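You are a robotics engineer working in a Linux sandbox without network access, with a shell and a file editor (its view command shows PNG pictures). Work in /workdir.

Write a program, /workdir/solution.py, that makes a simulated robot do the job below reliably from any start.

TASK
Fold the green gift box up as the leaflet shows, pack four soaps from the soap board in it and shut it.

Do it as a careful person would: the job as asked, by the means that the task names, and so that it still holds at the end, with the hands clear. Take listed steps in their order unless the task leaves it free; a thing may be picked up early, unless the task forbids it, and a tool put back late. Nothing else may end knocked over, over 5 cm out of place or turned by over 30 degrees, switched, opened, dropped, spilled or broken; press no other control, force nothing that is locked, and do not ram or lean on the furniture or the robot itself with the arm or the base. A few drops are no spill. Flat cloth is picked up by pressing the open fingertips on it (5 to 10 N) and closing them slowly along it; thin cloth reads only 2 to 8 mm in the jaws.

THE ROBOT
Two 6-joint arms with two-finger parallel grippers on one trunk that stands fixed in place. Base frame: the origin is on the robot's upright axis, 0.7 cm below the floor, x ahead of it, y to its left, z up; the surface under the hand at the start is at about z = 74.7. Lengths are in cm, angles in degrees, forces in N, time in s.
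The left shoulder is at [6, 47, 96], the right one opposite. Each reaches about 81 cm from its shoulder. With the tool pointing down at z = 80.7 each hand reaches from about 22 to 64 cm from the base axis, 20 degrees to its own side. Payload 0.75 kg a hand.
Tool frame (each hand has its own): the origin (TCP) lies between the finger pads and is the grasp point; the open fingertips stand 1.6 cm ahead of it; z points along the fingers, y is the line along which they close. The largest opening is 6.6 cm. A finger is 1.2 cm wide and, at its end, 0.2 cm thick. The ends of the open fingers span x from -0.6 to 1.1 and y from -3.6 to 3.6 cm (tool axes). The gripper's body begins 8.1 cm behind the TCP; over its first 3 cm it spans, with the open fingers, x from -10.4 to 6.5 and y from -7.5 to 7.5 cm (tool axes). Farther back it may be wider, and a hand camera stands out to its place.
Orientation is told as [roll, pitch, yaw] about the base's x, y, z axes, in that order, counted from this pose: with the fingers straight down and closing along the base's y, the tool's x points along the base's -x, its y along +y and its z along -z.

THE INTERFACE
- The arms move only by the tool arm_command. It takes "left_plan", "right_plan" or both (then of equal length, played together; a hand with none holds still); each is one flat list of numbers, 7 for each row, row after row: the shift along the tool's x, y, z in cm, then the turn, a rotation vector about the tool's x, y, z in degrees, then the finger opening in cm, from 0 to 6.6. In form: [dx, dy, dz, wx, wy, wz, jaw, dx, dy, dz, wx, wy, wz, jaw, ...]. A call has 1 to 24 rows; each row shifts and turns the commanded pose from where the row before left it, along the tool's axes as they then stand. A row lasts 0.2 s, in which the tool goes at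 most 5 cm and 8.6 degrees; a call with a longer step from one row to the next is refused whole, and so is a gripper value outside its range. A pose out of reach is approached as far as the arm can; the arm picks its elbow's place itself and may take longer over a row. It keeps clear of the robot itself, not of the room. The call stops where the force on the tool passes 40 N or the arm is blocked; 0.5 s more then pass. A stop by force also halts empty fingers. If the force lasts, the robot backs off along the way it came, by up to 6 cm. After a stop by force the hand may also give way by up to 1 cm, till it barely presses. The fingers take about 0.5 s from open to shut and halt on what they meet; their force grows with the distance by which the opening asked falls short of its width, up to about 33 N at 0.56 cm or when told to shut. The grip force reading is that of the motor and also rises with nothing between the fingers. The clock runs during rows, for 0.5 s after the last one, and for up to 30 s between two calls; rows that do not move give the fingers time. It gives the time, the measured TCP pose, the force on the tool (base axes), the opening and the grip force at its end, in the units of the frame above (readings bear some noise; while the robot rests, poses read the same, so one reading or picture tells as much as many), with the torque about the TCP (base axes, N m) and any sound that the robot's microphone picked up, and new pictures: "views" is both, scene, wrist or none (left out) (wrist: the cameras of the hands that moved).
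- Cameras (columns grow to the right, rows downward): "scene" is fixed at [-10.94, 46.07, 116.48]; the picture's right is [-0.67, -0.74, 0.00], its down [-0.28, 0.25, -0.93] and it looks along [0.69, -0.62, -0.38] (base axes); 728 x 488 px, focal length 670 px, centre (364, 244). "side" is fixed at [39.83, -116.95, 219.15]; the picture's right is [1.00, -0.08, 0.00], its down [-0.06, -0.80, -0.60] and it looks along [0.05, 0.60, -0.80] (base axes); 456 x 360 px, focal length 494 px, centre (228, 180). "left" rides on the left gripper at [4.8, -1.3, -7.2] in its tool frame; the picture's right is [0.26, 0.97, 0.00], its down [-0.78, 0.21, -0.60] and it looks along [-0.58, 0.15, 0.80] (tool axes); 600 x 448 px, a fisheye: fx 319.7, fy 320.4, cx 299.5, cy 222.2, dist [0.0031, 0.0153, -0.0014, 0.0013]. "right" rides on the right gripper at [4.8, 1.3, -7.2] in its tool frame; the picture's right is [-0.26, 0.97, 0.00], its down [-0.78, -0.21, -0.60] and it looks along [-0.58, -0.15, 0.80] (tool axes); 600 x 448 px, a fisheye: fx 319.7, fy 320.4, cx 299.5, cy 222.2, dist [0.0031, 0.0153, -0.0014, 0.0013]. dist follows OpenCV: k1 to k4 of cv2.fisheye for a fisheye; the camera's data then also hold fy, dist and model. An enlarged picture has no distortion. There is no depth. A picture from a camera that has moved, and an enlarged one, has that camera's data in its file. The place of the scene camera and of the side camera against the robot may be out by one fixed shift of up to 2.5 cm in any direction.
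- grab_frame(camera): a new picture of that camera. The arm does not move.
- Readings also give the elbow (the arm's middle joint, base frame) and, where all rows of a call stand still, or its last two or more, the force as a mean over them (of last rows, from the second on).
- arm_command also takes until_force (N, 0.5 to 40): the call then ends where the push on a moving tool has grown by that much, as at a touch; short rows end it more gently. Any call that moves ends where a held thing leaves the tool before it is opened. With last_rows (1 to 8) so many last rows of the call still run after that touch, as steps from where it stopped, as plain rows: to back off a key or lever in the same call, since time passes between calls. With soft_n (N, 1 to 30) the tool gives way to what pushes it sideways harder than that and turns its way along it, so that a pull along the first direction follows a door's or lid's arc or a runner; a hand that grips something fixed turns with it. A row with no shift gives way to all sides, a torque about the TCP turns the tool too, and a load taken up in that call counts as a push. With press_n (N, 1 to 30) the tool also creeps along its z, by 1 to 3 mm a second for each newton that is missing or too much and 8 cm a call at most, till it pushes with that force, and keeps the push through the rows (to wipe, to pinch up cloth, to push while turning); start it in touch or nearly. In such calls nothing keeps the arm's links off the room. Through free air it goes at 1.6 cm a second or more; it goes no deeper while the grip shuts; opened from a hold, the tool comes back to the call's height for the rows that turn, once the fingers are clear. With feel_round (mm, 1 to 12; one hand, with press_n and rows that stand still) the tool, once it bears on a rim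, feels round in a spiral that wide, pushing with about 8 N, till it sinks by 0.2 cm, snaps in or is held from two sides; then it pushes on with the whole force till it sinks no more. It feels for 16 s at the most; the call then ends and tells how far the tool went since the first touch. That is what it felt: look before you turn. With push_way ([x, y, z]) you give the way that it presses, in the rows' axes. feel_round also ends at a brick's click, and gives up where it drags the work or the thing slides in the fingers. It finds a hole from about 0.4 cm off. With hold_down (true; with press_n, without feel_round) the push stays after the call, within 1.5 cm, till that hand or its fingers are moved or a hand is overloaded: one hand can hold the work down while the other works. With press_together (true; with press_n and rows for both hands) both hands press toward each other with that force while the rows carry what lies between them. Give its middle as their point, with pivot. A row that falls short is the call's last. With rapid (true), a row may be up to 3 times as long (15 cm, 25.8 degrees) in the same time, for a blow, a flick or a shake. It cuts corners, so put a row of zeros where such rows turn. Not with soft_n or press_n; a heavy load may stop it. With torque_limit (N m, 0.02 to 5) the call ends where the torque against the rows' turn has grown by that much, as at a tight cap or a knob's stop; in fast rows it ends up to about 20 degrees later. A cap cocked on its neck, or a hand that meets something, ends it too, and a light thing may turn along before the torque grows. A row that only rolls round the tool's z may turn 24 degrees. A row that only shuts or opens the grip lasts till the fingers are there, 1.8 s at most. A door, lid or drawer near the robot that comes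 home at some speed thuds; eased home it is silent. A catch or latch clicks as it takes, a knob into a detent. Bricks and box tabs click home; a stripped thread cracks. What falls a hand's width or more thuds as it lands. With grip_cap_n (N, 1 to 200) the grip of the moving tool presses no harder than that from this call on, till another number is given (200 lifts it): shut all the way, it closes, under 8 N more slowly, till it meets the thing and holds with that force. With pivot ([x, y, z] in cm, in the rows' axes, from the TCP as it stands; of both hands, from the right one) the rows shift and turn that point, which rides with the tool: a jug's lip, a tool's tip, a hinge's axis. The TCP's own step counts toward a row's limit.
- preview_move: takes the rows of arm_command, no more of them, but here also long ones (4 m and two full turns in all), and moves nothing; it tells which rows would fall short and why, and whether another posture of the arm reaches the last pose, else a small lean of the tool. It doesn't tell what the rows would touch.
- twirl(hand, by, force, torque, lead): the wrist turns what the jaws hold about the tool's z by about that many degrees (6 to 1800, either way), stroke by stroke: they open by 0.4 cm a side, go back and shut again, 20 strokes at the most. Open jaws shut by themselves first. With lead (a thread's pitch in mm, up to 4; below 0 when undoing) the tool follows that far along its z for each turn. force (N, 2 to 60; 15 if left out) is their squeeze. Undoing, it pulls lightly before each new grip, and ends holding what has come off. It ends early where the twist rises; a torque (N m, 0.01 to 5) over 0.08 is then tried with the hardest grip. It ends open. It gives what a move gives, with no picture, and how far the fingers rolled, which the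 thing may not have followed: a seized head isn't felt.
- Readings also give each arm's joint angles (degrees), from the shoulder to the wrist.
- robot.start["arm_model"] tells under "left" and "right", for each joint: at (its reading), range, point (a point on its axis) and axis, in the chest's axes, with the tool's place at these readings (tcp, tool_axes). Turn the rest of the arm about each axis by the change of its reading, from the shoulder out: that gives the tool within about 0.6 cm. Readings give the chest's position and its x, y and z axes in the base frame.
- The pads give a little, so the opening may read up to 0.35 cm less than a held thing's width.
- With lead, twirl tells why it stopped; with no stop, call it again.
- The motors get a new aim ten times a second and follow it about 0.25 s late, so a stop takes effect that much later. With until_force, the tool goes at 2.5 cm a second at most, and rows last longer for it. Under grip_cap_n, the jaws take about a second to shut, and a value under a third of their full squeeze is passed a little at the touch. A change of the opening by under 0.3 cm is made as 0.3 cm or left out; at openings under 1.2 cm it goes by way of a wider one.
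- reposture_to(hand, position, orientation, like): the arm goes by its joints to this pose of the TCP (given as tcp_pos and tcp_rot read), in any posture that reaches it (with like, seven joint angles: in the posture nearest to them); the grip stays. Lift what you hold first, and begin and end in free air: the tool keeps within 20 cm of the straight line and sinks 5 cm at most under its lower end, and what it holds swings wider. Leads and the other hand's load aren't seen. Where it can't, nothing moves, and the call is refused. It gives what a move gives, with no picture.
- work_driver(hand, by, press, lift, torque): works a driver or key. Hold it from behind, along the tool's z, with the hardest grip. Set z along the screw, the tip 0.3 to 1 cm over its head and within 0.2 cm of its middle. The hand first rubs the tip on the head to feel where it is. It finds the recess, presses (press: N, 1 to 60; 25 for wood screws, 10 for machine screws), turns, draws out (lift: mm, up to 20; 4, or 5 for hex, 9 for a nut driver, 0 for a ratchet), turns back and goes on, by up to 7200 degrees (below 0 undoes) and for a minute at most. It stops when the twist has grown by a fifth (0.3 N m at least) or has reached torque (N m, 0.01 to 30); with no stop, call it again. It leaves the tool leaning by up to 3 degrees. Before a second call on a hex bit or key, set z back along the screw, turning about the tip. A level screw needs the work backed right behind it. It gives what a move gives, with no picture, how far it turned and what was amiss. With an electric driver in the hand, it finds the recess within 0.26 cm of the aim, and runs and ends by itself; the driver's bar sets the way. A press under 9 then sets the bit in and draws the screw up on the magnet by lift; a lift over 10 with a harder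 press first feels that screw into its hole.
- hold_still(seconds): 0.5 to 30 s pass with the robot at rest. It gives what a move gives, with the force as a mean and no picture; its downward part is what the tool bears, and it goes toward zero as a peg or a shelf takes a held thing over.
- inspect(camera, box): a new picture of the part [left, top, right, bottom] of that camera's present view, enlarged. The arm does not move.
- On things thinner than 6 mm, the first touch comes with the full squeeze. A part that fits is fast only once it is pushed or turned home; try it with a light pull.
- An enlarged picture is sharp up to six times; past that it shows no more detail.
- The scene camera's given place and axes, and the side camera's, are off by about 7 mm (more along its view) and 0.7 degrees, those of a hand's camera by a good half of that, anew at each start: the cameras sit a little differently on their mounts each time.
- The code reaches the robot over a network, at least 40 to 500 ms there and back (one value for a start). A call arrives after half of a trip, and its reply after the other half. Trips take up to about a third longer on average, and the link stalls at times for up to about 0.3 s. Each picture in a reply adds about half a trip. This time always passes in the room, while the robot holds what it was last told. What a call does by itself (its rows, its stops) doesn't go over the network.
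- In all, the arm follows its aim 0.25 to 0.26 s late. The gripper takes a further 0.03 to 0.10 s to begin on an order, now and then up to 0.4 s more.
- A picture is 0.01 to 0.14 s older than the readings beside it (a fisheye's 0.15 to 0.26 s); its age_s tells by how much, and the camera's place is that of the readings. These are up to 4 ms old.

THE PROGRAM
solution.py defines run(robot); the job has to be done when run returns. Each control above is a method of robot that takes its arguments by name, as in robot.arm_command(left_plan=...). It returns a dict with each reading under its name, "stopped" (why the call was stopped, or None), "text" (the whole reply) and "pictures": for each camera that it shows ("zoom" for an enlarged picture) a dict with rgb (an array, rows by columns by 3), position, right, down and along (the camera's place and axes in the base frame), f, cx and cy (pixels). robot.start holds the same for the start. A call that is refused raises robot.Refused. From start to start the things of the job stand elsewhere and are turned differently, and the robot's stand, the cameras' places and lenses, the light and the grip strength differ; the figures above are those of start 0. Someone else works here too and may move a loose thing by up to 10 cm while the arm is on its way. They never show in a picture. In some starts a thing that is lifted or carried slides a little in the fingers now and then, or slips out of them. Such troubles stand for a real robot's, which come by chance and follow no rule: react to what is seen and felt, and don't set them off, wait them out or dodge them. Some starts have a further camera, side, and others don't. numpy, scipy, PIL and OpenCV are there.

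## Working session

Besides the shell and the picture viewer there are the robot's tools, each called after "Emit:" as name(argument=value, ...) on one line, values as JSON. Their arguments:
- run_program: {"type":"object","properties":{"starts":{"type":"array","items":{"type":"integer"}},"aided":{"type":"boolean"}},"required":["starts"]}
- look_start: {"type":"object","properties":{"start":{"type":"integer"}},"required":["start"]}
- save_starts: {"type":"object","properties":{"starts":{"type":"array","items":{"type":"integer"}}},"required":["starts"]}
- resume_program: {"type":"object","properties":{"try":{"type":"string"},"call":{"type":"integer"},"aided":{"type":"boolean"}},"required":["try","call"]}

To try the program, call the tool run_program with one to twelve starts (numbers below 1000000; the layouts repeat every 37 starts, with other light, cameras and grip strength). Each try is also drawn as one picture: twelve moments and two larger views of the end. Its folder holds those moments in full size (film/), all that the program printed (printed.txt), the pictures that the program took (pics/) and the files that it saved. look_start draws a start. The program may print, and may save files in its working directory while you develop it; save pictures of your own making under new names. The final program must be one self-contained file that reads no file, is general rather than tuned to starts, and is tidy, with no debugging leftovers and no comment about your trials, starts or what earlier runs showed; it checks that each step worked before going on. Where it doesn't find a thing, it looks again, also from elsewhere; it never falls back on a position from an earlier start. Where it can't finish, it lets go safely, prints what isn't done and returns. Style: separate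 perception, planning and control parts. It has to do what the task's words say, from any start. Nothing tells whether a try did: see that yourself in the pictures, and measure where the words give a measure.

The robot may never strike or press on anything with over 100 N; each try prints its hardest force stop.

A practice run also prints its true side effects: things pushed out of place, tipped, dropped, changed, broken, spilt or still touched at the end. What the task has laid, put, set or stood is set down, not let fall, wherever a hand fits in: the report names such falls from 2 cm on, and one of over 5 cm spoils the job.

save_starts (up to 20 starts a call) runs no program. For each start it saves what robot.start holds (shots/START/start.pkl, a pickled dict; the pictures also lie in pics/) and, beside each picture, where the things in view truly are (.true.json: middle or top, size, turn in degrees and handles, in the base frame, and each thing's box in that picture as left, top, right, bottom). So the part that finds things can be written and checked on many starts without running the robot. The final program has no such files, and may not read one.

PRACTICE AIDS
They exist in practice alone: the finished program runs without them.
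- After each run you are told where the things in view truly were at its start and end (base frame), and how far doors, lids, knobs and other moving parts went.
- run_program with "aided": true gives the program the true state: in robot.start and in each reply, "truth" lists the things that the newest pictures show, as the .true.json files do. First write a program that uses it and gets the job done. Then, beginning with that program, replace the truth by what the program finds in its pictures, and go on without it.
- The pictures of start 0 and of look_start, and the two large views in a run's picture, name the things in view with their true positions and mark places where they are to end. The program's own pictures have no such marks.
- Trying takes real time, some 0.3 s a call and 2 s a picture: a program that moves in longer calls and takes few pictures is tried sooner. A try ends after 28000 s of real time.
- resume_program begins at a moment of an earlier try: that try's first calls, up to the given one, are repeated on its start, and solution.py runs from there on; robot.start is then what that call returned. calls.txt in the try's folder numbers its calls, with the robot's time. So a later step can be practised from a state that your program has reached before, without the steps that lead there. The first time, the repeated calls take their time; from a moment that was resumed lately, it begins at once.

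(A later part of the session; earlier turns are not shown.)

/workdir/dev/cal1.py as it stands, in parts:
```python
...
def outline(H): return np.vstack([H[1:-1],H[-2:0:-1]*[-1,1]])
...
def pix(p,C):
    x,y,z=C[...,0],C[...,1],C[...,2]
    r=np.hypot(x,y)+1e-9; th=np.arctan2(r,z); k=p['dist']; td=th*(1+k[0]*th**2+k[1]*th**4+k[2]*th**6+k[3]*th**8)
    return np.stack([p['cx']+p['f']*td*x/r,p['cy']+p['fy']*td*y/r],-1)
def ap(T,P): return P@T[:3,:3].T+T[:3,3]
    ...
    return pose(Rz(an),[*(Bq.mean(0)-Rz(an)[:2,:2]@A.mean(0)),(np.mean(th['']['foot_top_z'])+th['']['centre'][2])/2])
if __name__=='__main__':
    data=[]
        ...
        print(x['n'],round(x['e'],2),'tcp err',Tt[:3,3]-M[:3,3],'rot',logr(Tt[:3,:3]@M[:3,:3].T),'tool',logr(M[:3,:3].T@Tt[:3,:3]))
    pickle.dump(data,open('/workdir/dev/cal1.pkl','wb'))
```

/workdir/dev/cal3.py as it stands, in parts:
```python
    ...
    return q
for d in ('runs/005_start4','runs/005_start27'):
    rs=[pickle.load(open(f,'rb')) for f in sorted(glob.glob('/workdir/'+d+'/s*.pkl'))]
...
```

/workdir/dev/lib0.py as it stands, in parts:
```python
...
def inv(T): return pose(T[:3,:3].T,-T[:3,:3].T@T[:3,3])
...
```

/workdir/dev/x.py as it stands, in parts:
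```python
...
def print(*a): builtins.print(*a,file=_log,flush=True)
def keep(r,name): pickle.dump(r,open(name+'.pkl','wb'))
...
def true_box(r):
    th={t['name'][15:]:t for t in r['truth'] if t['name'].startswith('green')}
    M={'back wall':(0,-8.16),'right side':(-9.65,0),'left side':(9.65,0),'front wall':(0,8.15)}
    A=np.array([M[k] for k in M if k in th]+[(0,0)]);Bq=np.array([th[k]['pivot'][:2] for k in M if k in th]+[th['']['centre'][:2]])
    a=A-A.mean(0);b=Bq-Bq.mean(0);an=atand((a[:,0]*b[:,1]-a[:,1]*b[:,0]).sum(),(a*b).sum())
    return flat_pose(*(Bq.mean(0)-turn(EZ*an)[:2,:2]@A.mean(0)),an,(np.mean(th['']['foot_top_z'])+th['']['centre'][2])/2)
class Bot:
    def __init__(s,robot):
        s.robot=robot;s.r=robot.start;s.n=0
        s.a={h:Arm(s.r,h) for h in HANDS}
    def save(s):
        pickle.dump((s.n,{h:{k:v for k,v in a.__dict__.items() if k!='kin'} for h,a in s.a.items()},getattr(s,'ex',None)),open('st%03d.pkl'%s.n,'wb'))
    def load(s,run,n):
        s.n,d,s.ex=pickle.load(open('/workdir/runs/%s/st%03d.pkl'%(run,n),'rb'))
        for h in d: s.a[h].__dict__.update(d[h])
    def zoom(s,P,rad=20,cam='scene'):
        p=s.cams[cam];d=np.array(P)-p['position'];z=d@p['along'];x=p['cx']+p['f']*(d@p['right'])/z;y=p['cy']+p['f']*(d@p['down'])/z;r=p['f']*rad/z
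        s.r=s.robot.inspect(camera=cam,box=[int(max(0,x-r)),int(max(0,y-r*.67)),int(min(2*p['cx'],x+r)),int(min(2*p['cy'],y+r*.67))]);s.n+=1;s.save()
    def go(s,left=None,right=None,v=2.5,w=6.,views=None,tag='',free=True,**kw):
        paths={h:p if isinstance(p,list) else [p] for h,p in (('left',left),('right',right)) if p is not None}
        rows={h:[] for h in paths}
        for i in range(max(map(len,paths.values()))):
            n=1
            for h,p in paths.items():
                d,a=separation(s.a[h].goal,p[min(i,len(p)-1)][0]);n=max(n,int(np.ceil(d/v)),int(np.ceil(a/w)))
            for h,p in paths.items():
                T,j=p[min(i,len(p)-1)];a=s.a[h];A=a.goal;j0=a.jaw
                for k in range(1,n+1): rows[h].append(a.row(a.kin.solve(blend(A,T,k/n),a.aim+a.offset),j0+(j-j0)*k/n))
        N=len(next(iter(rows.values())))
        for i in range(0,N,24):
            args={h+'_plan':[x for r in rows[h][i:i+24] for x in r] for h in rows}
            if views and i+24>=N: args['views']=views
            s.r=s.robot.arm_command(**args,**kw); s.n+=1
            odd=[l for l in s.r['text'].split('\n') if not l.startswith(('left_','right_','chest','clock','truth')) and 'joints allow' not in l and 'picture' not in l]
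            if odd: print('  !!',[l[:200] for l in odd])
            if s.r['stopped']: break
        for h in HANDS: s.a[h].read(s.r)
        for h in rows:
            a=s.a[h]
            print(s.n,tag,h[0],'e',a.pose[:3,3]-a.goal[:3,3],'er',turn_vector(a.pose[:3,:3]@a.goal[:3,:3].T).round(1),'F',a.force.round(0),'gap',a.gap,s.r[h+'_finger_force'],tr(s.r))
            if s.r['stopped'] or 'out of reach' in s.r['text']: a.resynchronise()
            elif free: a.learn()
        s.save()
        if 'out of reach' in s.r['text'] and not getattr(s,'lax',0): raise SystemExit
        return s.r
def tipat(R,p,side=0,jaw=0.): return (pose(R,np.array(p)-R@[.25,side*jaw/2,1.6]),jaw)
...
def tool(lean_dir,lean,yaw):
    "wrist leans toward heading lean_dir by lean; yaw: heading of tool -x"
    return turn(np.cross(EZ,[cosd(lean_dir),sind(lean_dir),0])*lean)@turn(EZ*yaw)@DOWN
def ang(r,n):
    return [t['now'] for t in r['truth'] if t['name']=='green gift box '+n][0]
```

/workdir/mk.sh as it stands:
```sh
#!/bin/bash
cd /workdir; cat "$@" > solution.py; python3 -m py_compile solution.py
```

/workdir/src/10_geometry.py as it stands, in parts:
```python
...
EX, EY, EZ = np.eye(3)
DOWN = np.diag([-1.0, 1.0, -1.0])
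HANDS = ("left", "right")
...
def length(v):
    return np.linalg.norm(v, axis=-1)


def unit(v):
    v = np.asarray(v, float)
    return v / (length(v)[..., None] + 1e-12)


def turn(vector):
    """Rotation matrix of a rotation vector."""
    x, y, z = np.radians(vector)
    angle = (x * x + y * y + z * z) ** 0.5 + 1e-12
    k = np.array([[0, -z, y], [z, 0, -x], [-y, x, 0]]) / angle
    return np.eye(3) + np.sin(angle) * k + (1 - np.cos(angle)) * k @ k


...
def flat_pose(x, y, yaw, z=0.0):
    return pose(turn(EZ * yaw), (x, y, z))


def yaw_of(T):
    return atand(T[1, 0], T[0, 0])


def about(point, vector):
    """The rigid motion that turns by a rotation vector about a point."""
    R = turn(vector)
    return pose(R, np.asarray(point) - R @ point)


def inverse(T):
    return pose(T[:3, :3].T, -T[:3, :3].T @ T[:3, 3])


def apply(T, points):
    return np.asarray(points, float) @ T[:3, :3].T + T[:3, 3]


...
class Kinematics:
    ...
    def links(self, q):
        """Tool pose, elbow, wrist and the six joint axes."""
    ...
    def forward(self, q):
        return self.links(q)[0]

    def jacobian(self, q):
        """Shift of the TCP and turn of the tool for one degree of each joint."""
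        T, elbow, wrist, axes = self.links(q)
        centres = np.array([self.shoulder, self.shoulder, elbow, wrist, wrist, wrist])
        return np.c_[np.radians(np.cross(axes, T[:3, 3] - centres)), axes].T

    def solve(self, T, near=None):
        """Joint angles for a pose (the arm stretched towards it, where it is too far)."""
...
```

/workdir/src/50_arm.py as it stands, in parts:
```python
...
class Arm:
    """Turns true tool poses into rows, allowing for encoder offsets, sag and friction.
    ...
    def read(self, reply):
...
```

View /workdir/pics/m.png

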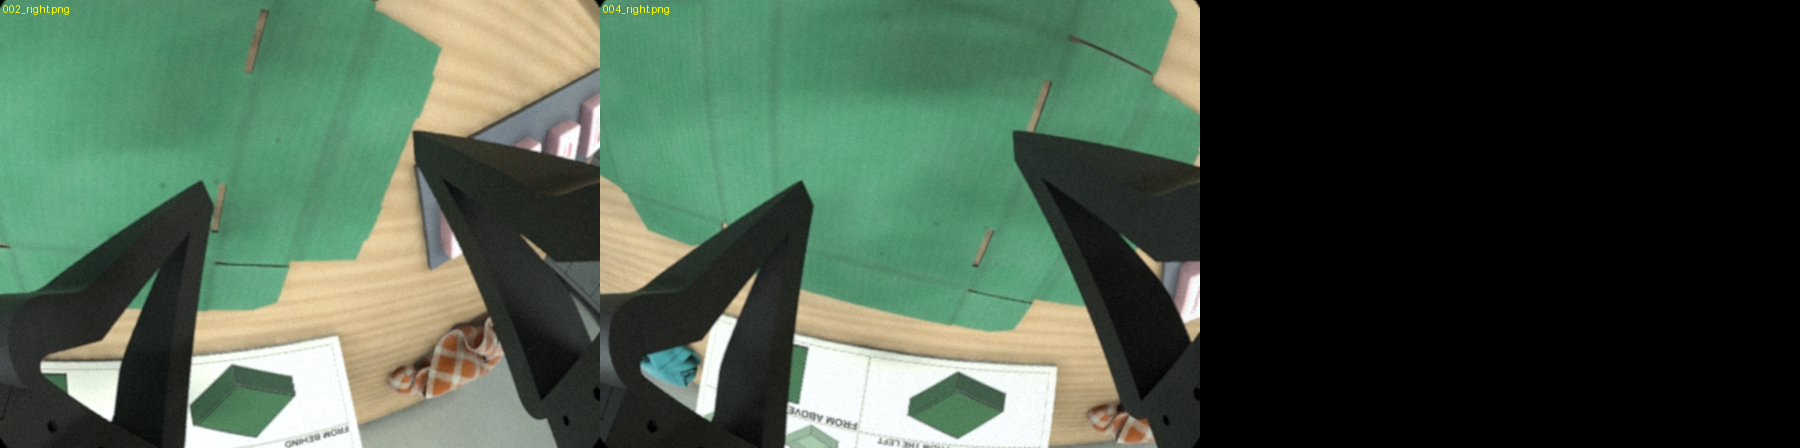

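```bash
cd /workdir && cat > /tmp/mos.py <<'EOF'
import sys;sys.argv=['x']
exec(open('/workdir/dev/cal1.py').read().split("if __name__")[0])
data=[x for x in pickle.load(open('/workdir/dev/cal1.pkl','rb')) if x['n']>90 and x['e']<.2 and x['d'].endswith('4')]
S=32
V,U=np.meshgrid(np.arange(-35*S,21*S)/S,np.arange(2*S,16*S)/S)
ims=[]
for x in data:
  for sg in (1,-1):
    C=ap(x['T'],np.stack([sg*U,V,0*U+.15],-1));q=pix(x['p'],C).astype('f4')
    im=cv2.remap(x['p']['rgb'],q[...,0],q[...,1],cv2.INTER_CUBIC).astype('f4')
    dark=cv2.dilate(cv2.morphologyEx((im.max(2)<70).astype('u1'),cv2.MORPH_OPEN,np.ones((15,15))),np.ones((15,15)))
    w=(1-dark)*(inv(x['T'])[2,3]/np.linalg.norm(C,axis=-1)**2)**4
    ims.append(np.dstack([im*w[...,None],w]))
A=np.sum(ims,0);im=(A[...,:3]/(A[...,3:]+1e-20)).astype('u1')[...,::-1].copy()
for v in range(-35,21):
    for u in range(2,16): cv2.circle(im,((v+35)*S,(u-2)*S),1,(0,0,255),-1)
    if v%2==0: cv2.putText(im,str(v),((v+35)*S,12),0,.4,(255,255,255))
for u in range(2,16): cv2.putText(im,str(u),(0,(u-2)*S),0,.4,(0,0,0))
cv2.imwrite('/workdir/pics/m.png',im)
EOF
timeout 300 python3 /tmp/mos.py
```

```text
(no output)
```

View /workdir/pics/m.png

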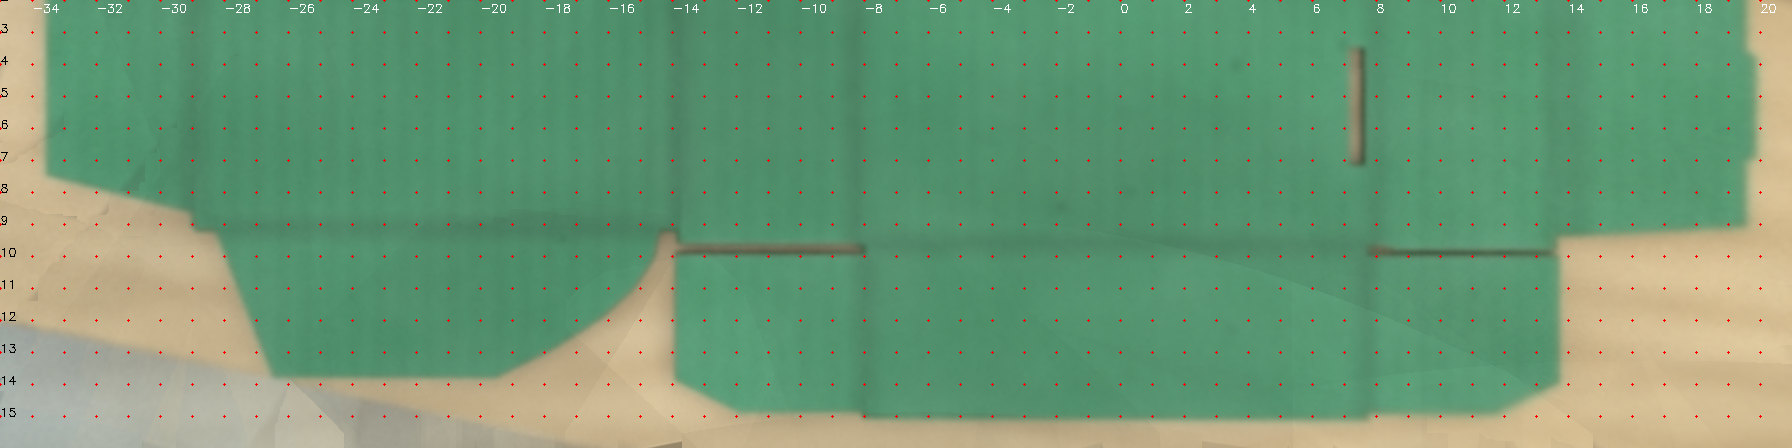

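```bash
cd /workdir && cat > src/20_box.py <<'EOF'
# ======================================================================================
# The gift box: panels and creases, as they lie in the flat blank
# ======================================================================================
# The box's frame is in the middle of its floor: x runs along the front wall, y towards it.

CARD = 0.3
SIDE_X, EAR_Y, FRONT_Y, WALL = 9.65, 7.82, 8.15, 5.52
INNER_Y, WING_X, FLAP_Y = 14.33, 9.15, -29.0
SOAP = np.array([6.8, 4.4, 2.0])


class Panel:
    """A convex piece of card, hinged to its parent. Its cut edge is an open polyline."""

    def __init__(self, name, parent, pivot, outward, corners, cuts=None):
        self.name, self.parent = name, parent
        self.pivot, self.outward = np.r_[pivot, 0.0], np.r_[outward, 0.0]
        self.axis = np.cross(self.outward, EZ)
        self.corners = np.array(corners, float)
        self.middle = self.corners.mean(0)
        self.normals = self._normals(self.corners, np.roll(self.corners, -1, 0))
        self.bounds = (self.normals * self.corners).sum(1)
        self.cuts = [np.array(c, float) for c in ([corners] if cuts is None else cuts)]

    def _normals(self, starts, ends):
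        normals = unit(ends - starts)[:, ::-1] * [1, -1]
        return normals * np.sign(((starts - self.middle) * normals).sum())

    def outside(self, points):
        """How far points of the panel's plane lie outside its outline."""
        return (points[..., :2] @ self.normals.T - self.bounds).max(-1)

    def rim(self, step):
        """Points along the cut edges and the crease, with their outward directions."""
        points, normals = [], []
        for line in self.cuts + ([self.corners[[-1, 0]]] if self.parent else []):
            for a, b, normal in zip(line, line[1:], self._normals(line[:-1], line[1:])):
                count = int(length(b - a) / step - 0.5)
                points += list(np.linspace(a, b, count + 2)[1:-1])
                normals += [normal] * count
        return np.reshape(points, (-1, 2)), np.reshape(normals, (-1, 2))

    def surface(self, step):
        """Points spread over the panel."""
        low, high = self.corners.min(0) + 0.25, self.corners.max(0) - 0.25
        axes = [np.linspace(a, b, int((b - a) / step + 1.7)) for a, b in zip(low, high)]
        points = np.stack(np.meshgrid(*axes, [0.0]), -1).reshape(-1, 3)
        return points[self.outside(points) < 0.1]


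def make_panels():
    def strip(name, parent, y0, y1, half):
        corners = [(half, y0), (half, y1), (-half, y1), (-half, y0)]
        return Panel(name, parent, (0, y0), (0, np.sign(y1 - y0)), corners, [corners[:2], corners[2:]])

    def mirrored(half):
        return half + [(-x, y) for x, y in half[::-1]]

    top = FRONT_Y + WALL
    inner = [(9.36, INNER_Y), (9.08, 19.68)]
    tabs = [(6.95, 19.68), (6.95, 19.98), (3.8, 19.98), (3.8, 19.68)]
    panels = [
        Panel("floor", None, (0, 0), (0, 1), mirrored([(SIDE_X, -FRONT_Y), (SIDE_X, FRONT_Y)]), []),
        strip("front", "floor", FRONT_Y, top, 9.8),
        strip("top", "front", top, INNER_Y, 9.4),
        Panel("inner", "top", (0, INNER_Y), (0, 1), mirrored(inner), [mirrored(inner + tabs)]),
        strip("back", "floor", -FRONT_Y, -top, 9.6),
        Panel("lid", "back", (0, -top), (0, -1), mirrored([(WING_X, -top), (WING_X, FLAP_Y)]), []),
        Panel("flap", "lid", (0, FLAP_Y), (0, -1), mirrored([(8.62, FLAP_Y), (7.48, -33.5)]))]
    side = np.array([(SIDE_X, -7.85), (15.11, -7.85), (15.11, 7.85), (SIDE_X, 7.85)])
    ear = np.array([(9.97, EAR_Y), (9.97, 13.82), (13.91, 13.82), (14.92, 11.82), (14.92, EAR_Y)])
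    wing = np.array([(WING_X, -14.3), (9.9, -14.42), (10.9, -14.95), (11.86, -16.0), (12.88, -17.6),
                     (13.79, -19.45), (13.79, -26.4), (WING_X, -28.2)])
    for s in (-1, 1):
        panels.append(Panel(("side", s), "floor", (s * SIDE_X, 0), (s, 0), side * [s, 1]))
        panels.append(Panel(("wing", s), "lid", (s * WING_X, -22.9), (s, 0), wing * [s, 1]))
        panels += [Panel(("ear", s, t), ("side", s), (s * 12.45, t * EAR_Y), (0, t), ear * [s, t]) for t in (-1, 1)]
    return {p.name: p for p in panels}


PANELS = make_panels()
CREASES = [name for name in PANELS if name != "floor"]


def lineage(name):
    """The creases between the floor and a panel."""
    return [] if name == "floor" else [name] + lineage(PANELS[name].parent)


class Box:
    """Where the box is and how far each crease is folded."""

    def __init__(self, frame, folds=None):
        self.frame = frame
        self.folds = {**dict.fromkeys(CREASES, 0.0), **(folds or {})}
        self.poses = {"floor": frame}
        for name in CREASES:
            p = PANELS[name]
            self.poses[name] = self.poses[p.parent] @ about(p.pivot, p.axis * self.folds[name])

    def folded(self, folds):
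        return Box(self.frame, {**self.folds, **folds})

    def placed(self, frame):
        return Box(frame, self.folds)

    def surface(self, step, names=PANELS):
        return np.vstack([apply(self.poses[name], PANELS[name].surface(step)) for name in names])

    def hides(self, points, eye):
        """Which points the card hides from an eye."""
        hidden = np.zeros(len(points), bool)
        for name, T in self.poses.items():
            local, viewer = apply(inverse(T), points), apply(inverse(T), eye)
            share = local[:, 2] / (local[:, 2] - viewer[2] + 1e-9)
            crossing = local + share[:, None] * (viewer - local)
            hidden |= (share > 0) & (share < 1) & (PANELS[name].outside(crossing) < 0.15)
        return hidden


EOF
cat > src/30_vision.py <<'EOF'
# ======================================================================================
# Perception: cameras
# ======================================================================================

class Camera:
    """A camera's mount, with the corrections that calibration has found.

    The first six corrections shift and turn the camera on its mount; the last six are
    the offsets of the joint encoders of the arm that carries it.
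    """

    def __init__(self, picture, arm=None):
        axes = np.array([picture[k] for k in ("right", "down", "along")]).T
        given = pose(Rotation.from_matrix(axes).as_matrix(), picture["position"])
        self.arm = arm
        self.mount = inverse(arm.reading) @ given if arm else given
        self.correction = np.zeros(12)
        self.doubt = np.array([0.3] * 6 + [0.7, 0.5, 0.5, 2.5, 2.5, 2.5] if arm else [1.5] * 3 + [0.6] * 9)

    def on_mount(self):
        return self.mount @ pose(turn(self.correction[3:6]), self.correction[:3])

    def correct(self, correction):
        self.correction = correction
        if self.arm:
            self.arm.offset = correction[6:]


class View:
    """One picture, with the lens and the place from which it was taken."""

    def __init__(self, camera, picture):
        self.camera = camera
        self.joints = camera.arm.joints.copy() if camera.arm else None
        self.focal = np.array([picture["f"], picture.get("fy", picture["f"])])
        self.size = np.array(picture["rgb"].shape[1::-1])
        self.dist = picture["dist"] if picture.get("model") == "fisheye" else None
        self.centre = np.array([picture["cx"], picture["cy"]]) - (0.5 if self.dist is None else 0)
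        self.rgb = cv2.GaussianBlur(np.asarray(picture["rgb"], np.float32), (0, 0), 0.8)

    @property
    def pose(self):
        arm = self.camera.arm
        return (arm.kin.forward(self.joints + arm.offset) if arm else np.eye(4)) @ self.camera.on_mount()

    def _radius(self, angle):
        return angle * np.polyval([*self.dist[::-1], 1], angle ** 2)

    def project(self, points):
        local = apply(inverse(self.pose), points)
        if self.dist is None:
            return self.centre + self.focal * local[..., :2] / np.maximum(local[..., 2:], 1e-3)
        angle = np.arctan2(length(local[..., :2]), local[..., 2])
        return self.centre + self.focal * unit(local[..., :2]) * self._radius(angle)[..., None]

    def shows(self, pixels, margin=2):
        inside = ((pixels > margin) & (pixels < self.size - 1 - margin)).all(-1)
        return inside & (length((pixels - self.centre) / self.focal) < 1.08)

    def colours(self, pixels):
        flat = np.asarray(pixels, np.float32).reshape(-1, 2)
        grid = np.resize(flat, (len(flat) // 1024 + 1, 1024, 2))
        found = cv2.remap(self.rgb, grid, None, cv2.INTER_LINEAR).reshape(-1, 3)[:len(flat)]
        return found.reshape(*pixels.shape[:-1], 3) * self.shows(pixels)[..., None]

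    def sensitivity(self, points, slopes):
        """How measures with these slopes at these points change with the camera's corrections."""
        T = self.pose
        columns = np.zeros((len(points), 12))
        columns[:, :3] = slopes @ T[:3, :3]
        columns[:, 3:6] = np.radians(np.cross(points - T[:3, 3], slopes)) @ T[:3, :3]
        if self.camera.arm:
            kin, q = self.camera.arm.kin, self.joints + self.camera.arm.offset
            levers = np.radians(np.cross(points - kin.forward(q)[:3, 3], slopes))
            columns[:, 6:] = np.c_[slopes, levers] @ kin.jacobian(q)
        return -columns


def is_green(rgb):
    r, g, b = np.moveaxis(rgb, -1, 0)
    return (g - r > 0.1 * (g + r + 30)) & (g - b > 0.04 * (g + b))


def is_dark(rgb):
    """The robot's own parts, or nothing seen."""
    return (rgb.max(-1) < 75) & ~is_green(rgb)


# ======================================================================================
# Perception: the box
# ======================================================================================

def search_box(views, box, centre, span, turns):
    """The place within a span of a centre at which the box covers most green, and its score."""
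    points = box.placed(np.eye(4)).surface(2.5)
    levels, level_of = np.unique(np.round(points[:, 2] / 1.5), return_inverse=True)
    extent = int(span + 38)
    cells = np.arange(-extent, extent + 1.0)
    grid = np.stack(np.meshgrid(cells + centre[0], cells + centre[1], levels * 1.5 + centre[2], indexing="ij"), -1)
    votes, seen = np.zeros(grid.shape[:3]), np.full(grid.shape[:3], 0.3)
    for view in views:
        rgb = view.colours(view.project(grid))
        votes += np.where(is_green(rgb), 1.0, -1.0) * ~is_dark(rgb)
        seen += ~is_dark(rgb)
    votes /= seen
    steps = np.arange(-int(span), int(span) + 1) + extent
    best = -np.inf, None
    for yaw in turns:
        offsets = np.round(points @ turn(EZ * yaw).T).astype(int)
        score = sum(votes[steps[0] + x:steps[-1] + x + 1, steps[0] + y:steps[-1] + y + 1, level]
                    for (x, y, _), level in zip(offsets, level_of)) / len(points)
        i, j = np.unravel_index(score.argmax(), score.shape)
        if score[i, j] > best[0]:
            best = score[i, j], flat_pose(*grid[steps[i], steps[j], 0, :2], yaw, centre[2])
    return box.placed(best[1]), best[0]


RIMS = {name: panel.rim(0.5) for name, panel in PANELS.items()}
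RIM_CREASES = np.vstack([np.tile([c in lineage(name) for c in CREASES], (len(RIMS[name][0]), 1)) for name in PANELS])


def find_steps(view, pixels, ways, reach):
    """How far along each way from each pixel the green ends, where it clearly does."""
    along = np.arange(-reach - 2.5, reach + 2.6, 0.5)
    rgb = view.colours(pixels[:, None] + ways[:, None] * along[:, None])
    green, tint = is_green(rgb), rgb[..., 1] - rgb[..., 0]
    beyond = rgb[:, 10:]
    plain = ~green[:, 10:] & (~is_dark(beyond) | (beyond[..., 0] > 1.35 * beyond[..., 2] + 3))
    drop = (tint[:, 4:-6] - tint[:, 6:-4]) * (green[:, :-10] & plain)
    along = along[5:-5]
    peak = np.clip((drop * (1 - 0.5 * np.abs(along) / reach)).argmax(1), 1, len(along) - 2)
    before, at, after = (drop[np.arange(len(peak)), peak + k] for k in (-1, 0, 1))
    found = (at > 3) & (at >= np.maximum(before, after)) & (np.minimum(before, after) > 0)
    return along[peak] + 0.25 * (before - after) / np.minimum(before - 2 * at + after, -1e-6), found


def edge_equations(view, box, reach):
    """Misses of the box's edges in a view (pixels), and their change with box and camera."""
    eye = view.pose[:3, 3]
    points, outward, tangents = [], [], []
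    for name, T in box.poses.items():
        places, normals = RIMS[name]
        face = np.sign((eye - T[:3, 3]) @ T[:3, 2]) * CARD / 2
        points.append(apply(T, np.c_[places, np.full(len(places), face)]))
        outward.append(normals @ T[:3, :2].T)
        tangents.append(np.cross(T[:3, 2], outward[-1]))
    points, outward, tangents = np.vstack(points), np.vstack(outward), np.vstack(tangents)
    pixels = view.project(points)
    motion = np.stack([view.project(points + 0.01 * e) - pixels for e in np.eye(3)], -1) / 0.01
    ways = unit(np.einsum("nij,nj->ni", motion, tangents))[:, ::-1] * [1, -1]
    slopes = np.einsum("ni,nij->nj", ways, motion)
    facing = (slopes * outward).sum(1)
    ways, slopes = ways * np.sign(facing)[:, None], slopes * np.sign(facing)[:, None]
    misses, found = find_steps(view, pixels, ways, reach)
    found &= view.shows(pixels) & (np.abs(facing) > 1.5) & ~box.hides(points, eye)
    points, slopes = points[found], slopes[found]
    pivots = [(box.frame[:3, 3], EZ)] + [(apply(box.poses[c], PANELS[c].pivot), box.poses[c][:3, :3] @ PANELS[c].axis)
                                         for c in CREASES]
    turning = np.radians(np.array([np.cross(points - pivot, slopes) @ axis for pivot, axis in pivots]).T)
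    turning[:, 1:] *= RIM_CREASES[found]
    return misses[found], np.c_[slopes, turning], view.sensitivity(points, slopes)


def fit_box(views, box, loose=None, calibrate=False, reaches=(40, 25, 14, 8, 4, 3)):
    """Fit the box's edges to the views.

    loose tells by how many degrees each crease may be off. With calibrate, the table's
    height and the cameras' corrections are fitted as well. Gives the box, the doubt that
    is left (x, y, z, yaw, creases) and the number of edge points that agree with it.
    """
    cameras = list({id(v.camera): v.camera for v in views}.values())
    first = np.r_[box.frame[:3, 3], yaw_of(box.frame), [box.folds[c] for c in CREASES]]
    doubt = np.r_[3, 3, 1.0 if calibrate else 1e-3, 10, [(loose or {}).get(c, 1e-3) for c in CREASES]]
    count = len(first)
    state = np.r_[first, np.ravel([c.correction if calibrate else np.zeros(12) for c in cameras])]
    first = np.r_[first, np.zeros(12 * len(cameras))]
    doubt = np.r_[doubt, np.ravel([c.doubt * (1 if calibrate else 0.05) for c in cameras])]
    for reach in reaches:
        normal, pull, support = np.diag(doubt ** -2.0), (first - state) / doubt ** 2, 0
        for view in views:
            scale = reach if view.camera.arm else max(2.5, reach / 2)
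            misses, by_box, by_camera = edge_equations(view, box, scale)
            own = count + 12 * cameras.index(view.camera) + np.arange(12)
            if not calibrate:
                misses = misses - by_camera @ state[own]
            J = np.zeros((len(misses), len(state)))
            J[:, :count], J[:, own] = by_box, by_camera
            weights = 1 / (1 + (4 * misses / scale) ** 2) ** 1.5 / (0.3 * scale) ** 2
            normal += J.T @ (J * weights[:, None])
            pull += J.T @ (misses * weights)
            support += int((np.abs(misses) < 1.5).sum())
        state = state + np.linalg.solve(normal, pull)
        box = Box(flat_pose(*state[:2], state[3], state[2]), dict(zip(CREASES, state[4:count])))
        if calibrate:
            for camera, correction in zip(cameras, state[count:].reshape(-1, 12)):
                camera.correct(correction)
    return box, np.sqrt(np.diag(np.linalg.inv(normal)))[:count], support


EOF
cat > dev/load.py <<'EOF'
import glob,pickle,json,sys,time
for f in sorted(glob.glob('/workdir/src/*.py')): exec(compile(open(f).read(),f,'exec'))
np.set_printoptions(precision=2,suppress=True,linewidth=200)
def draw(view,box,col=(255,0,255),S=1):
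    im=np.ascontiguousarray(cv2.resize(view.rgb.astype('u1'),None,fx=S,fy=S)[...,::-1])
    for n,T in box.poses.items():
        P=apply(T,np.c_[RIMS[n][0],np.zeros(len(RIMS[n][0]))]+[0,0,np.sign((view.pose[:3,3]-T[:3,3])@T[:3,2])*.15])
        for q in view.project(P[~box.hides(P,view.pose[:3,3])]):
            if abs(q).max()<2000: cv2.circle(im,tuple(np.round((q+.5)*S-.5).astype(int).tolist()),1,col,-1)
    return im
def sheet(ims,cols,w=500,out='/workdir/pics/m.png'):
    ims=[cv2.resize(i,(w,w*3//4),interpolation=cv2.INTER_AREA) for i in ims]
    while len(ims)%cols: ims.append(0*ims[0])
    cv2.imwrite(out,np.vstack([np.hstack(ims[i:i+cols]) for i in range(0,len(ims),cols)]))
EOF
cat > /tmp/t.py <<'EOF'
exec(open('/workdir/dev/load.py').read())
for d in ('runs/005_start4','runs/005_start27'):
    rs=[pickle.load(open(f,'rb')) for f in sorted(glob.glob(d+'/s*.pkl'))]
    for sel in (rs[1:],rs[1:9],rs[9:17],rs[17:25]):
        arms={h:Arm(rs[0],h) for h in HANDS};cams={k:Camera(p,arms.get(k)) for k,p in rs[0]['pictures'].items()}
        V=[View(cams[k],p) for k,p in rs[0]['pictures'].items()]
        t=time.time();box,sc=search_box(V,Box(np.eye(4)),[42,0,74.2],45,np.arange(0,360,4.));t=time.time()-t
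        for r in sel:
            arms['right'].read(r);V.append(View(cams['right'],r['pictures']['right']))
        t0=time.time();box,dbt,n=fit_box(V,box,calibrate=True,reaches=(50,40,30,20,12,8,4,3,3))
        print(round(t,1),round(time.time()-t0,1),round(sc,2),box.frame[:3,3],round(yaw_of(box.frame),2),n,cams['right'].correction,np.median(np.abs(np.concatenate([edge_equations(v,box,3)[0] for v in V]))).round(2))
EOF
timeout 300 python3 /tmp/t.py
```

```text
0.3 4.2 0.79 [42.05 -7.6  75.11] -3.43 2506 [-0.36  0.11  0.37 -0.14  0.07  0.05 -0.73 -0.07 -0.12  1.29  2.36 -2.39] 0.12
0.2 1.3 0.79 [41.99 -7.65 75.08] -3.43 1196 [-0.36  0.07  0.34 -0.21  0.04  0.03 -0.71 -0.09  0.03  1.29  2.27 -2.41] 0.1
0.2 1.4 0.79 [42.03 -7.61 75.19] -3.45 1100 [-0.32  0.09  0.37 -0.2   0.07  0.05 -0.75 -0.14 -0.16  1.31  2.49 -2.37] 0.1
0.2 1.3 0.79 [42.27 -7.6  74.88] -3.3 1020 [-0.37 -0.05  0.51 -0.18  0.11  0.07 -0.88  0.12 -0.37  1.14  2.37 -2.7 ] 0.1
0.2 4.1 0.72 [ 41.75 -25.53  73.98] 5.42 2820 [ 0.25  0.3   0.47 -0.08  0.18  0.16  0.91  0.19  0.14 -3.29 -0.71  3.01] 0.14
0.2 1.4 0.72 [ 41.74 -25.52  74.08] 5.4 1347 [ 0.26  0.35  0.39 -0.05  0.19  0.17  0.93  0.14  0.2  -3.34 -0.75  3.09] 0.11
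0.2 1.4 0.72 [ 41.8  -25.55  74.22] 5.49 1192 [ 0.27  0.27  0.44 -0.16  0.17  0.15  0.86  0.01 -0.05 -3.29 -0.43  2.86] 0.12
0.2 1.3 0.72 [ 41.86 -25.45  73.96] 5.45 1186 [ 0.23  0.31  0.49 -0.04  0.22  0.19  0.99  0.24  0.05 -3.41 -0.81  3.11] 0.12
```

```bash
cd /workdir && python3 - <<'EOF'
s=open('dev/x.py').read()
s=s.replace("""        s.a={h:Arm(s.r,h) for h in HANDS}
""","""        s.a={h:Arm(s.r,h) for h in HANDS}
        s.cam={k:Camera(p,s.a.get(k)) for k,p in s.r['pictures'].items()};s.cams={k:{a:b for a,b in p.items() if a!='rgb'} for k,p in s.r['pictures'].items()};s.W=np.eye(4)
""")
a=s.index("    def save(s):");b=s.index("    def zoom")
s=s[:a]+'''    def save(s):
        pickle.dump((s.n,{h:{k:v for k,v in a.__dict__.items() if k!='kin'} for h,a in s.a.items()},{k:(c.mount,c.correction,c.doubt) for k,c in s.cam.items()},s.cams,s.W),open('st%03d.pkl'%s.n,'wb'))
    def load(s,run,n):
        s.n,d,cs,s.cams,s.W=pickle.load(open('/workdir/runs/%s/st%03d.pkl'%(run,n),'rb'))
        for h in d: s.a[h].__dict__.update(d[h])
        for k in cs:
            c=s.cam[k]=Camera.__new__(Camera);c.arm=s.a.get(k);c.mount,c.correction,c.doubt=cs[k]
        return s
    def views(s): return [View(s.cam[k],p) for k,p in s.r['pictures'].items()]
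    def B(s): return s.W@true_box(s.r)
    def park(s,h,jaw=6.6): return (pose(turn(EZ*(-20 if h=='left' else 20))@DOWN,[34,32 if h=='left' else -32,100]),jaw)
    def calibrate(s):
        V=s.views();box,sc=search_box(V,Box(np.eye(4)),[42,0,74.2],45,np.arange(0,360,4.));rng=np.random.default_rng(0);s.quiet=1
        for h,o in (('right','left'),('left','right')):
            s.go(**{o:s.park(o)});a=s.a[h];qs=[]
            while len(qs)<10:
                q=rng.uniform([-90,-20,20,-50,25,-120],[90,60,120,50,110,120]);T,e,w,_=a.kin.links(q);C=T@s.cam[h].mount
                d=(box.frame[2,3]-C[2,3])/C[2,2];p=apply(inverse(box.frame),C[:3,3]+d*C[:3,2]);t=apply(inverse(box.frame),T[:3,3])
                if 15<d<35 and abs(p[0])<10 and -25<p[1]<15 and t[2]>9 and t[0]<8 and w[0]<box.frame[0,3]+8 and T[0,3]>28 and w[0]>22 and w[2]>95 and T[2,2]<-.55: qs.append(q)
            for q in sorted(qs,key=lambda q:q[5]):
                q0=a.aim+a.offset
                s.go(**{h:[(a.kin.forward(q0+(q-q0)*k),6.6) for k in (.25,.5,.75,1,1,1)]},views='wrist');V+=s.views()
        s.go(left=s.park('left'))
        box,dbt,n=fit_box(V,box,calibrate=True,reaches=(50,40,30,20,12,8,4,3,3));s.W=box.frame@inverse(true_box(s.r));s.quiet=0
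        print('CAL',s.n,n,box.frame[:3,3]-true_box(s.r)[:3,3],yaw_of(s.W),s.cam['left'].correction,s.cam['right'].correction);s.save()
'''+s[b:]
s=s.replace("            print(s.n,tag,h[0]","            if tag or not getattr(s,'quiet',0): print(s.n,tag,h[0]")
s=s.replace("        s.save()\n        if 'out","        s.save()\n        if views: keep(s.r,'r%03d'%s.n)\n        if 'out")
s=s.replace("return [t['now'] for t in r['truth'] if t['name']=='green gift box '+n][0]","return ([t['now'] for t in r['truth'] if t['name']=='green gift box '+n]+[0])[0]")
open('dev/x.py','w').write(s)
EOF
cat > dev/e.py <<'EOF'
def run(robot):
    b=Bot(robot);b.calibrate()
    a=b.a['right'];B=b.B()
    for p in ([-5,-2],[5,-15]):
        P=lambda z:(B@tipat(turn(EZ*90)@DOWN,[*p,.15+z])[0],0)
        b.go(right=P(3))
        for z in (.6,.3,.1,-.1,-.3,-.6,-1,-1.5,-2): b.go(right=P(z),free=z>.5,tag='z%.1f'%z)
        b.go(right=P(5))
EOF
cat > m.sh <<'EOF'
#!/bin/bash
cd /workdir; ./mk.sh src/10* src/20* src/30* src/50* dev/x.py dev/e.py
EOF
chmod +x m.sh; ./m.sh
```

```text
(no output)
```

Emit:
run_program(starts=[4], aided=true)

```text
start 4: the program ran to its end; ended at 127 s after 46 calls; force stops 0; side effects: none; picture: runs/019_start4/film.png
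truly, at the start (base frame, cm): green gift box middle [42.7, -7.5, 74.9], turned 177.0 degrees; soap middle [38.5, 33.1, 76.6], turned -148.0 degrees; green gift box inside top [42.7, -7.6, 75.1], turned 177.0 degrees; soap middle [47.3, 20.7, 76.6], turned -147.0 degrees; soap middle [42.3, 26.4, 76.6], turned -144.0 degrees; soap middle [33.5, 38.8, 76.6], turned -143.0 degrees; green gift box right front ear middle [30.9, 4.0, 74.9], turned to -0.0 degrees (shut 90.0, open 0.0); green gift box right side middle [30.3, -6.8, 74.9], turned to 0.0 degrees (shut 90.0, open 0.0); green gift box front wall middle [43.3, 3.4, 74.9], turned to -0.0 degrees (shut 90.0, open 0.0); green gift box wall top middle [43.5, 6.5, 74.9], turned to -0.0 degrees (shut 90.0, open 0.0); green gift box inner wall middle [43.7, 9.6, 74.9], turned to -0.0 degrees (shut 90.0, open 0.0); green gift box right back ear middle [29.7, -17.5, 74.9], turned to 0.0 degrees (shut 90.0, open 0.0); green gift box back wall middle [42.0, -18.4, 74.9], turned to -0.0 degrees (shut 90.0, open 0.0); green gift box left front ear middle [55.7, 2.5, 74.9], turned to -0.0 degrees (shut 90.0, open 0.0); green gift box left side middle [55.1, -8.2, 74.9], turned to 0.0 degrees (shut 90.0, open 0.0); soap board middle [40.4, 29.7, 75.2], turned -145.0 degrees
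truly, at the end (base frame, cm): green gift box middle [43.4, -6.8, 74.9], turned 177.0 degrees; soap middle [38.5, 33.1, 76.6], turned -148.0 degrees; green gift box inside top [43.4, -7.0, 75.1], turned 177.0 degrees; soap middle [47.3, 20.7, 76.6], turned -147.0 degrees; soap middle [42.3, 26.4, 76.6], turned -144.0 degrees; soap middle [33.5, 38.8, 76.6], turned -143.0 degrees; green gift box back wall middle [42.7, -17.7, 74.9], turned to -0.0 degrees (shut 90.0, open 0.0); green gift box lid middle [42.1, -28.1, 74.9], turned to 0.0 degrees (shut 90.0, open 0.0); green gift box left back ear middle [55.1, -18.3, 74.9], turned to 0.0 degrees (shut 90.0, open 0.0); green gift box left lid wing middle [53.4, -29.1, 74.9], turned to 0.1 degrees (shut 90.0, open 0.0); green gift box lid flap middle [41.5, -38.0, 74.9], turned to 0.0 degrees (shut 90.0, open 0.0); green gift box right lid wing middle [30.8, -27.8, 74.9], turned to 0.1 degrees (shut 90.0, open 0.0); green gift box left side middle [55.8, -7.6, 74.9], turned to 0.0 degrees (shut 90.0, open 0.0); green gift box right back ear middle [30.4, -16.8, 74.9], turned to 0.1 degrees (shut 90.0, open 0.0); green gift box right side middle [31.0, -6.1, 74.9], turned to 0.0 degrees (shut 90.0, open 0.0); soap board middle [40.4, 29.7, 75.2], turned -145.0 degrees
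truly, parts that move: green gift box right front ear turns from 90 (shut) to 0 (open) degrees: -0 at the start, -0 to -0 on the way, 0 at the end; green gift box right side turns from 90 (shut) to 0 (open) degrees: 0 at the start, 0 to 0 on the way, 0 at the end; green gift box front wall turns from 90 (shut) to 0 (open) degrees: -0 at the start, -0 to -0 on the way, 0 at the end; green gift box wall top turns from 90 (shut) to 0 (open) degrees: -0 at the start, -0 to -0 on the way, 0 at the end; green gift box inner wall turns from 90 (shut) to 0 (open) degrees: -0 at the start, -0 to -0 on the way, 0 at the end; green gift box right back ear turns from 90 (shut) to 0 (open) degrees: 0 at the start, 0 to 0.1 on the way, 0.1 at the end; green gift box back wall turns from 90 (shut) to 0 (open) degrees: -0 at the start, -0 to -0 on the way, -0 at the end; green gift box left front ear turns from 90 (shut) to 0 (open) degrees: -0 at the start, -0 to -0 on the way, -0 at the end
```

```bash
cd /workdir && cut -c1-200 $(ls -d runs/* | tail -1)/log.txt
```

```text
CAL 24 2513 [-0.42 -0.32 -0.02] -0.23858001223913186 [-0.45 -0.36 -0.01 -0.47 -0.09 -0.02  0.65  0.    0.02 -2.8   0.37 -0.52] [-0.43  0.17  0.32 -0.04  0.16  0.12 -0.98  0.24 -0.22  1.16  2.28 -2.51]
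25  r e [ 0.01 -0.1   0.15] er [ 0.1 -0.3  0. ] F [-4. -6.  2.] gap 0.0 23.8 box[42.7, -7.5, 74.9] -3.0 t0
26 z0.6 r e [-0.    0.01  0.11] er [ 0.1 -0.2  0.4] F [0. 1. 2.] gap 0.0 23.8 box[42.7, -7.5, 74.9] -3.0 t0
27 z0.3 r e [-0.2  -0.2  -0.27] er [-0.6  0.3  0.4] F [-2. -3.  2.] gap 0.0 23.8 box[42.7, -7.5, 74.9] -3.0 t0
28 z0.1 r e [-0.2  -0.19 -0.16] er [-0.5  0.3  0.4] F [-3. -4.  4.] gap 0.0 24.3 box[42.7, -7.5, 74.9] -3.0 t0
29 z-0.1 r e [-0.2  -0.19  0.03] er [-0.5  0.3  0.4] F [-4. -6.  7.] gap 0.0 24.3 box[42.7, -7.5, 74.9] -3.0 t0
30 z-0.3 r e [-0.19 -0.17  0.23] er [-0.5  0.3  0.5] F [-4. -7.  9.] gap 0.0 23.9 box[42.7, -7.5, 74.9] -3.0 t0
31 z-0.6 r e [-0.12 -0.09  0.54] er [-0.3  0.1  0.5] F [-7. -9. 14.] gap 0.0 23.6 box[42.7, -7.4, 74.9] -3.0 t0
32 z-1.0 r e [-0.08 -0.    0.92] er [-0.1 -0.1  0.5] F [-6. -8. 21.] gap 0.0 24.1 box[42.8, -7.3, 74.9] -3.0 t0
33 z-1.5 r e [0.02 0.09 1.42] er [ 0.2 -0.4  0.5] F [ -8. -11.  26.] gap 0.0 24.2 box[42.9, -7.2, 74.9] -3.0 t0
34 z-2.0 r e [0.18 0.29 1.92] er [ 0.6 -0.8  0.5] F [-10. -13.  27.] gap 0.0 24.0 box[43.1, -7.0, 74.9] -3.0 t0
35  r e [-0.08  0.04 -0.43] er [-0.5  0.2  0.4] F [ 0. -1. -4.] gap 0.0 24.4 box[43.1, -7.0, 74.9] -3.0 t0
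36  r e [-0.2   0.02 -0.13] er [-0.   0.4 -0. ] F [-6. -3.  3.] gap 0.0 24.1 box[43.1, -7.0, 74.9] -3.0 t0
37 z0.6 r e [-0.02  0.05 -0.07] er [0.1 0.  0.1] F [1. 0. 2.] gap 0.0 23.9 box[43.1, -7.0, 74.9] -3.0 t0
38 z0.3 r e [-0.05  0.02 -0.14] er [0.1 0.2 0. ] F [1. 1. 2.] gap 0.0 24.2 box[43.1, -7.0, 74.9] -3.0 t0
39 z0.1 r e [-0.04  0.02 -0.09] er [0.1 0.1 0. ] F [ 1. -0.  3.] gap 0.0 24.1 box[43.1, -7.0, 74.9] -3.0 t0
40 z-0.1 r e [-0.05  0.04  0.  ] er [0.  0.1 0.1] F [-1. -0.  3.] gap 0.0 23.9 box[43.1, -7.0, 74.9] -3.0 t0
41 z-0.3 r e [-0.01  0.06  0.19] er [ 0.1 -0.   0.1] F [ 0. -0.  9.] gap 0.0 24.3 box[43.1, -7.0, 74.9] -3.0 t0
42 z-0.6 r e [0.   0.06 0.47] er [ 0.1 -0.1  0.1] F [-2. -1. 16.] gap 0.0 24.1 box[43.1, -7.0, 74.9] -3.0 t0
43 z-1.0 r e [0.08 0.1  0.87] er [ 0.2 -0.3  0.1] F [-3. -2. 19.] gap 0.0 23.6 box[43.1, -7.0, 74.9] -3.0 t0
44 z-1.5 r e [0.16 0.12 1.36] er [ 0.3 -0.5  0. ] F [-12.  -6.  22.] gap 0.0 24.0 box[43.2, -6.9, 74.9] -3.0 t0
45 z-2.0 r e [0.31 0.2  1.85] er [ 0.6 -1.   0.1] F [-13.  -8.  29.] gap 0.0 24.2 box[43.4, -6.8, 74.9] -3.0 t0
46  r e [ 0.14  0.02 -0.34] er [0.1 0.3 0.3] F [-0. -0. -4.] gap 0.0 23.8 box[43.4, -6.8, 74.9] -3.0 t0
```

```bash
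cd /workdir
cat > dev/e.py <<'EOF'
def run(robot):
    b=Bot(robot).load('019_start4',24);b.quiet=1
    a=b.a['right'];B=b.B();D=[];rng=np.random.default_rng(0)
    for p,R in (([0,-40],tool(0,0,90)),([8,-39],tool(60,30,20)),([3,-38],tool(-80,30,150))):
        P=lambda z:(B@tipat(R,[*p,-.15+z])[0],0)
        b.go(right=[P(20),P(3)]);b.go(right=P(.8))
        for i in range(22):
            T=P(rng.uniform(-2,-.3))[0]@pose(turn(rng.normal(0,1.,3)),[*rng.normal(0,.5,2),0])
            r=b.go(right=(T,0),free=False)
            if r['stopped']: break
            J=a.kin.jacobian(a.joints)
            D.append((a.kin.solve(a.commanded,a.joints)-a.joints,J[:3].T@a.force*.5730+J[3:].T@r['right_moment']))
        b.go(right=P(5))
    keep(D,'D')
EOF
./m.sh
```

```text
(no output)
```

Emit:
resume_program(try="019_start4", call=24, aided=true)

```text
start 4: the program ran to its end; ended at 126 s after 15 calls; force stops 2, the hardest at 46 N; side effects: none; picture: runs/020_start4/film.png
truly, at the start (base frame, cm): green gift box middle [42.7, -7.5, 74.9], turned 177.0 degrees; soap middle [38.5, 33.1, 76.6], turned -148.0 degrees; green gift box inside top [42.7, -7.6, 75.1], turned 177.0 degrees; soap middle [47.3, 20.7, 76.6], turned -147.0 degrees; soap middle [42.3, 26.4, 76.6], turned -144.0 degrees; soap middle [33.5, 38.8, 76.6], turned -143.0 degrees; green gift box right front ear middle [30.9, 4.0, 74.9], turned to -0.0 degrees (shut 90.0, open 0.0); green gift box right side middle [30.3, -6.8, 74.9], turned to 0.0 degrees (shut 90.0, open 0.0); green gift box front wall middle [43.3, 3.4, 74.9], turned to -0.0 degrees (shut 90.0, open 0.0); green gift box wall top middle [43.5, 6.5, 74.9], turned to -0.0 degrees (shut 90.0, open 0.0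); green gift box inner wall middle [43.7, 9.6, 74.9], turned to -0.0 degrees (shut 90.0, open 0.0); green gift box right back ear middle [29.7, -17.5, 74.9], turned to 0.0 degrees (shut 90.0, open 0.0); green gift box back wall middle [42.0, -18.4, 74.9], turned to -0.0 degrees (shut 90.0, open 0.0); green gift box left front ear middle [55.7, 2.5, 74.9], turned to -0.0 degrees (shut 90.0, open 0.0); green gift box left side middle [55.1, -8.2, 74.9], turned to 0.0 degrees (shut 90.0, open 0.0); soap board middle [40.4, 29.7, 75.2], turned -145.0 degrees
truly, at the end (base frame, cm): green gift box middle [42.7, -7.5, 74.9], turned 177.0 degrees; soap middle [38.5, 33.1, 76.6], turned -148.0 degrees; green gift box inside top [42.7, -7.6, 75.1], turned 177.0 degrees; soap middle [47.3, 20.7, 76.6], turned -147.0 degrees; soap middle [42.3, 26.4, 76.6], turned -144.0 degrees; soap middle [33.5, 38.8, 76.6], turned -143.0 degrees; green gift box lid flap middle [40.9, -38.7, 74.9], turned to 0.0 degrees (shut 90.0, open 0.0); green gift box lid middle [41.4, -28.8, 74.9], turned to 0.0 degrees (shut 90.0, open 0.0); green gift box left lid wing middle [52.7, -29.8, 74.9], turned to 0.0 degrees (shut 90.0, open 0.0); green gift box right lid wing middle [30.1, -28.5, 74.9], turned to 0.0 degrees (shut 90.0, open 0.0); soap board middle [40.4, 29.7, 75.2], turned -145.0 degrees; green gift box back wall middle [42.0, -18.4, 74.9], turned to -0.0 degrees (shut 90.0, open 0.0); green gift box left back ear middle [54.4, -18.9, 74.9], turned to 0.0 degrees (shut 90.0, open 0.0); green gift box right back ear middle [29.7, -17.5, 74.9], turned to 0.0 degrees (shut 90.0, open 0.0); green gift box inner wall middle [43.7, 9.6, 74.9], turned to -0.0 degrees (shut 90.0, open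 0.0); green gift box wall top middle [43.5, 6.5, 74.9], turned to -0.0 degrees (shut 90.0, open 0.0)
truly, parts that move: green gift box right front ear turns from 90 (shut) to 0 (open) degrees: -0 at the start, -0 to -0 on the way, -0 at the end; green gift box right side turns from 90 (shut) to 0 (open) degrees: 0 at the start, 0 to 0 on the way, 0 at the end; green gift box front wall turns from 90 (shut) to 0 (open) degrees: -0 at the start, -0 to -0 on the way, -0 at the end; green gift box wall top turns from 90 (shut) to 0 (open) degrees: -0 at the start, -0 to -0 on the way, -0 at the end; green gift box inner wall turns from 90 (shut) to 0 (open) degrees: -0 at the start, -0 to -0 on the way, -0 at the end; green gift box right back ear turns from 90 (shut) to 0 (open) degrees: 0 at the start, 0 to 0 on the way, 0 at the end; green gift box back wall turns from 90 (shut) to 0 (open) degrees: -0 at the start, -0 to -0 on the way, -0 at the end; green gift box left front ear turns from 90 (shut) to 0 (open) degrees: -0 at the start, -0 to -0 on the way, -0 at the end
```

```bash
cd /workdir && D=$(ls -d runs/* | tail -1); cat $D/log.txt; python3 - $D <<'EOF'
import pickle,sys,numpy as np,cv2
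D=np.array(pickle.load(open(sys.argv[1]+'/D.pkl','rb')));im=np.full((250,1500,3),255,'u1')
for j in range(6):
    x,y=D[:,0,j],D[:,1,j];print(j,x.min().round(2),x.max().round(2),y.min().round(2),y.max().round(2),np.polyfit(x,y,1).round(3),np.corrcoef(x,y)[0,1].round(3))
    for i,(a,b) in enumerate(zip(x,y)): cv2.circle(im,(int(j*250+10+230*(a-x.min())/np.ptp(x)),int(240-230*(b-y.min())/np.ptp(y))),2,[(255,0,0),(0,150,0),(0,0,255)][i//22],-1)
cv2.imwrite('pics/m.png',im)
EOF
```

```text
  !! ['stops so far: 1, the hardest at 46 N', 'stopped in row 1 (right hand): the force on the tool passed its limit at 46 N (the readings are from after the stop); the commanded pose is now the measured one']
  !! ['stops so far: 1, the hardest at 46 N']
  !! ['stops so far: 1, the hardest at 46 N']
  !! ['stops so far: 1, the hardest at 46 N']
  !! ['stops so far: 1, the hardest at 46 N']
  !! ['stops so far: 1, the hardest at 46 N']
  !! ['stops so far: 2, the hardest at 46 N', 'stopped in row 1 (right hand): the force on the tool passed its limit at 40 N (the readings are from after the stop); the commanded pose is now the measured one']
  !! ['stops so far: 2, the hardest at 46 N']
  !! ['stops so far: 2, the hardest at 46 N']
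  !! ['right hand out of reach, approached as far as the arm can: row 6 (row 6: joint 6 at its end (1 is at the shoulder); short by 2.6 cm and 0.0 degrees)', 'stops so far: 2, the hardest at 46 N']Traceback (most recent call last):
  File "<stdin>", line 2, in <module>
FileNotFoundError: [Errno 2] No such file or directory: 'runs/020_start4/D.pkl'
```

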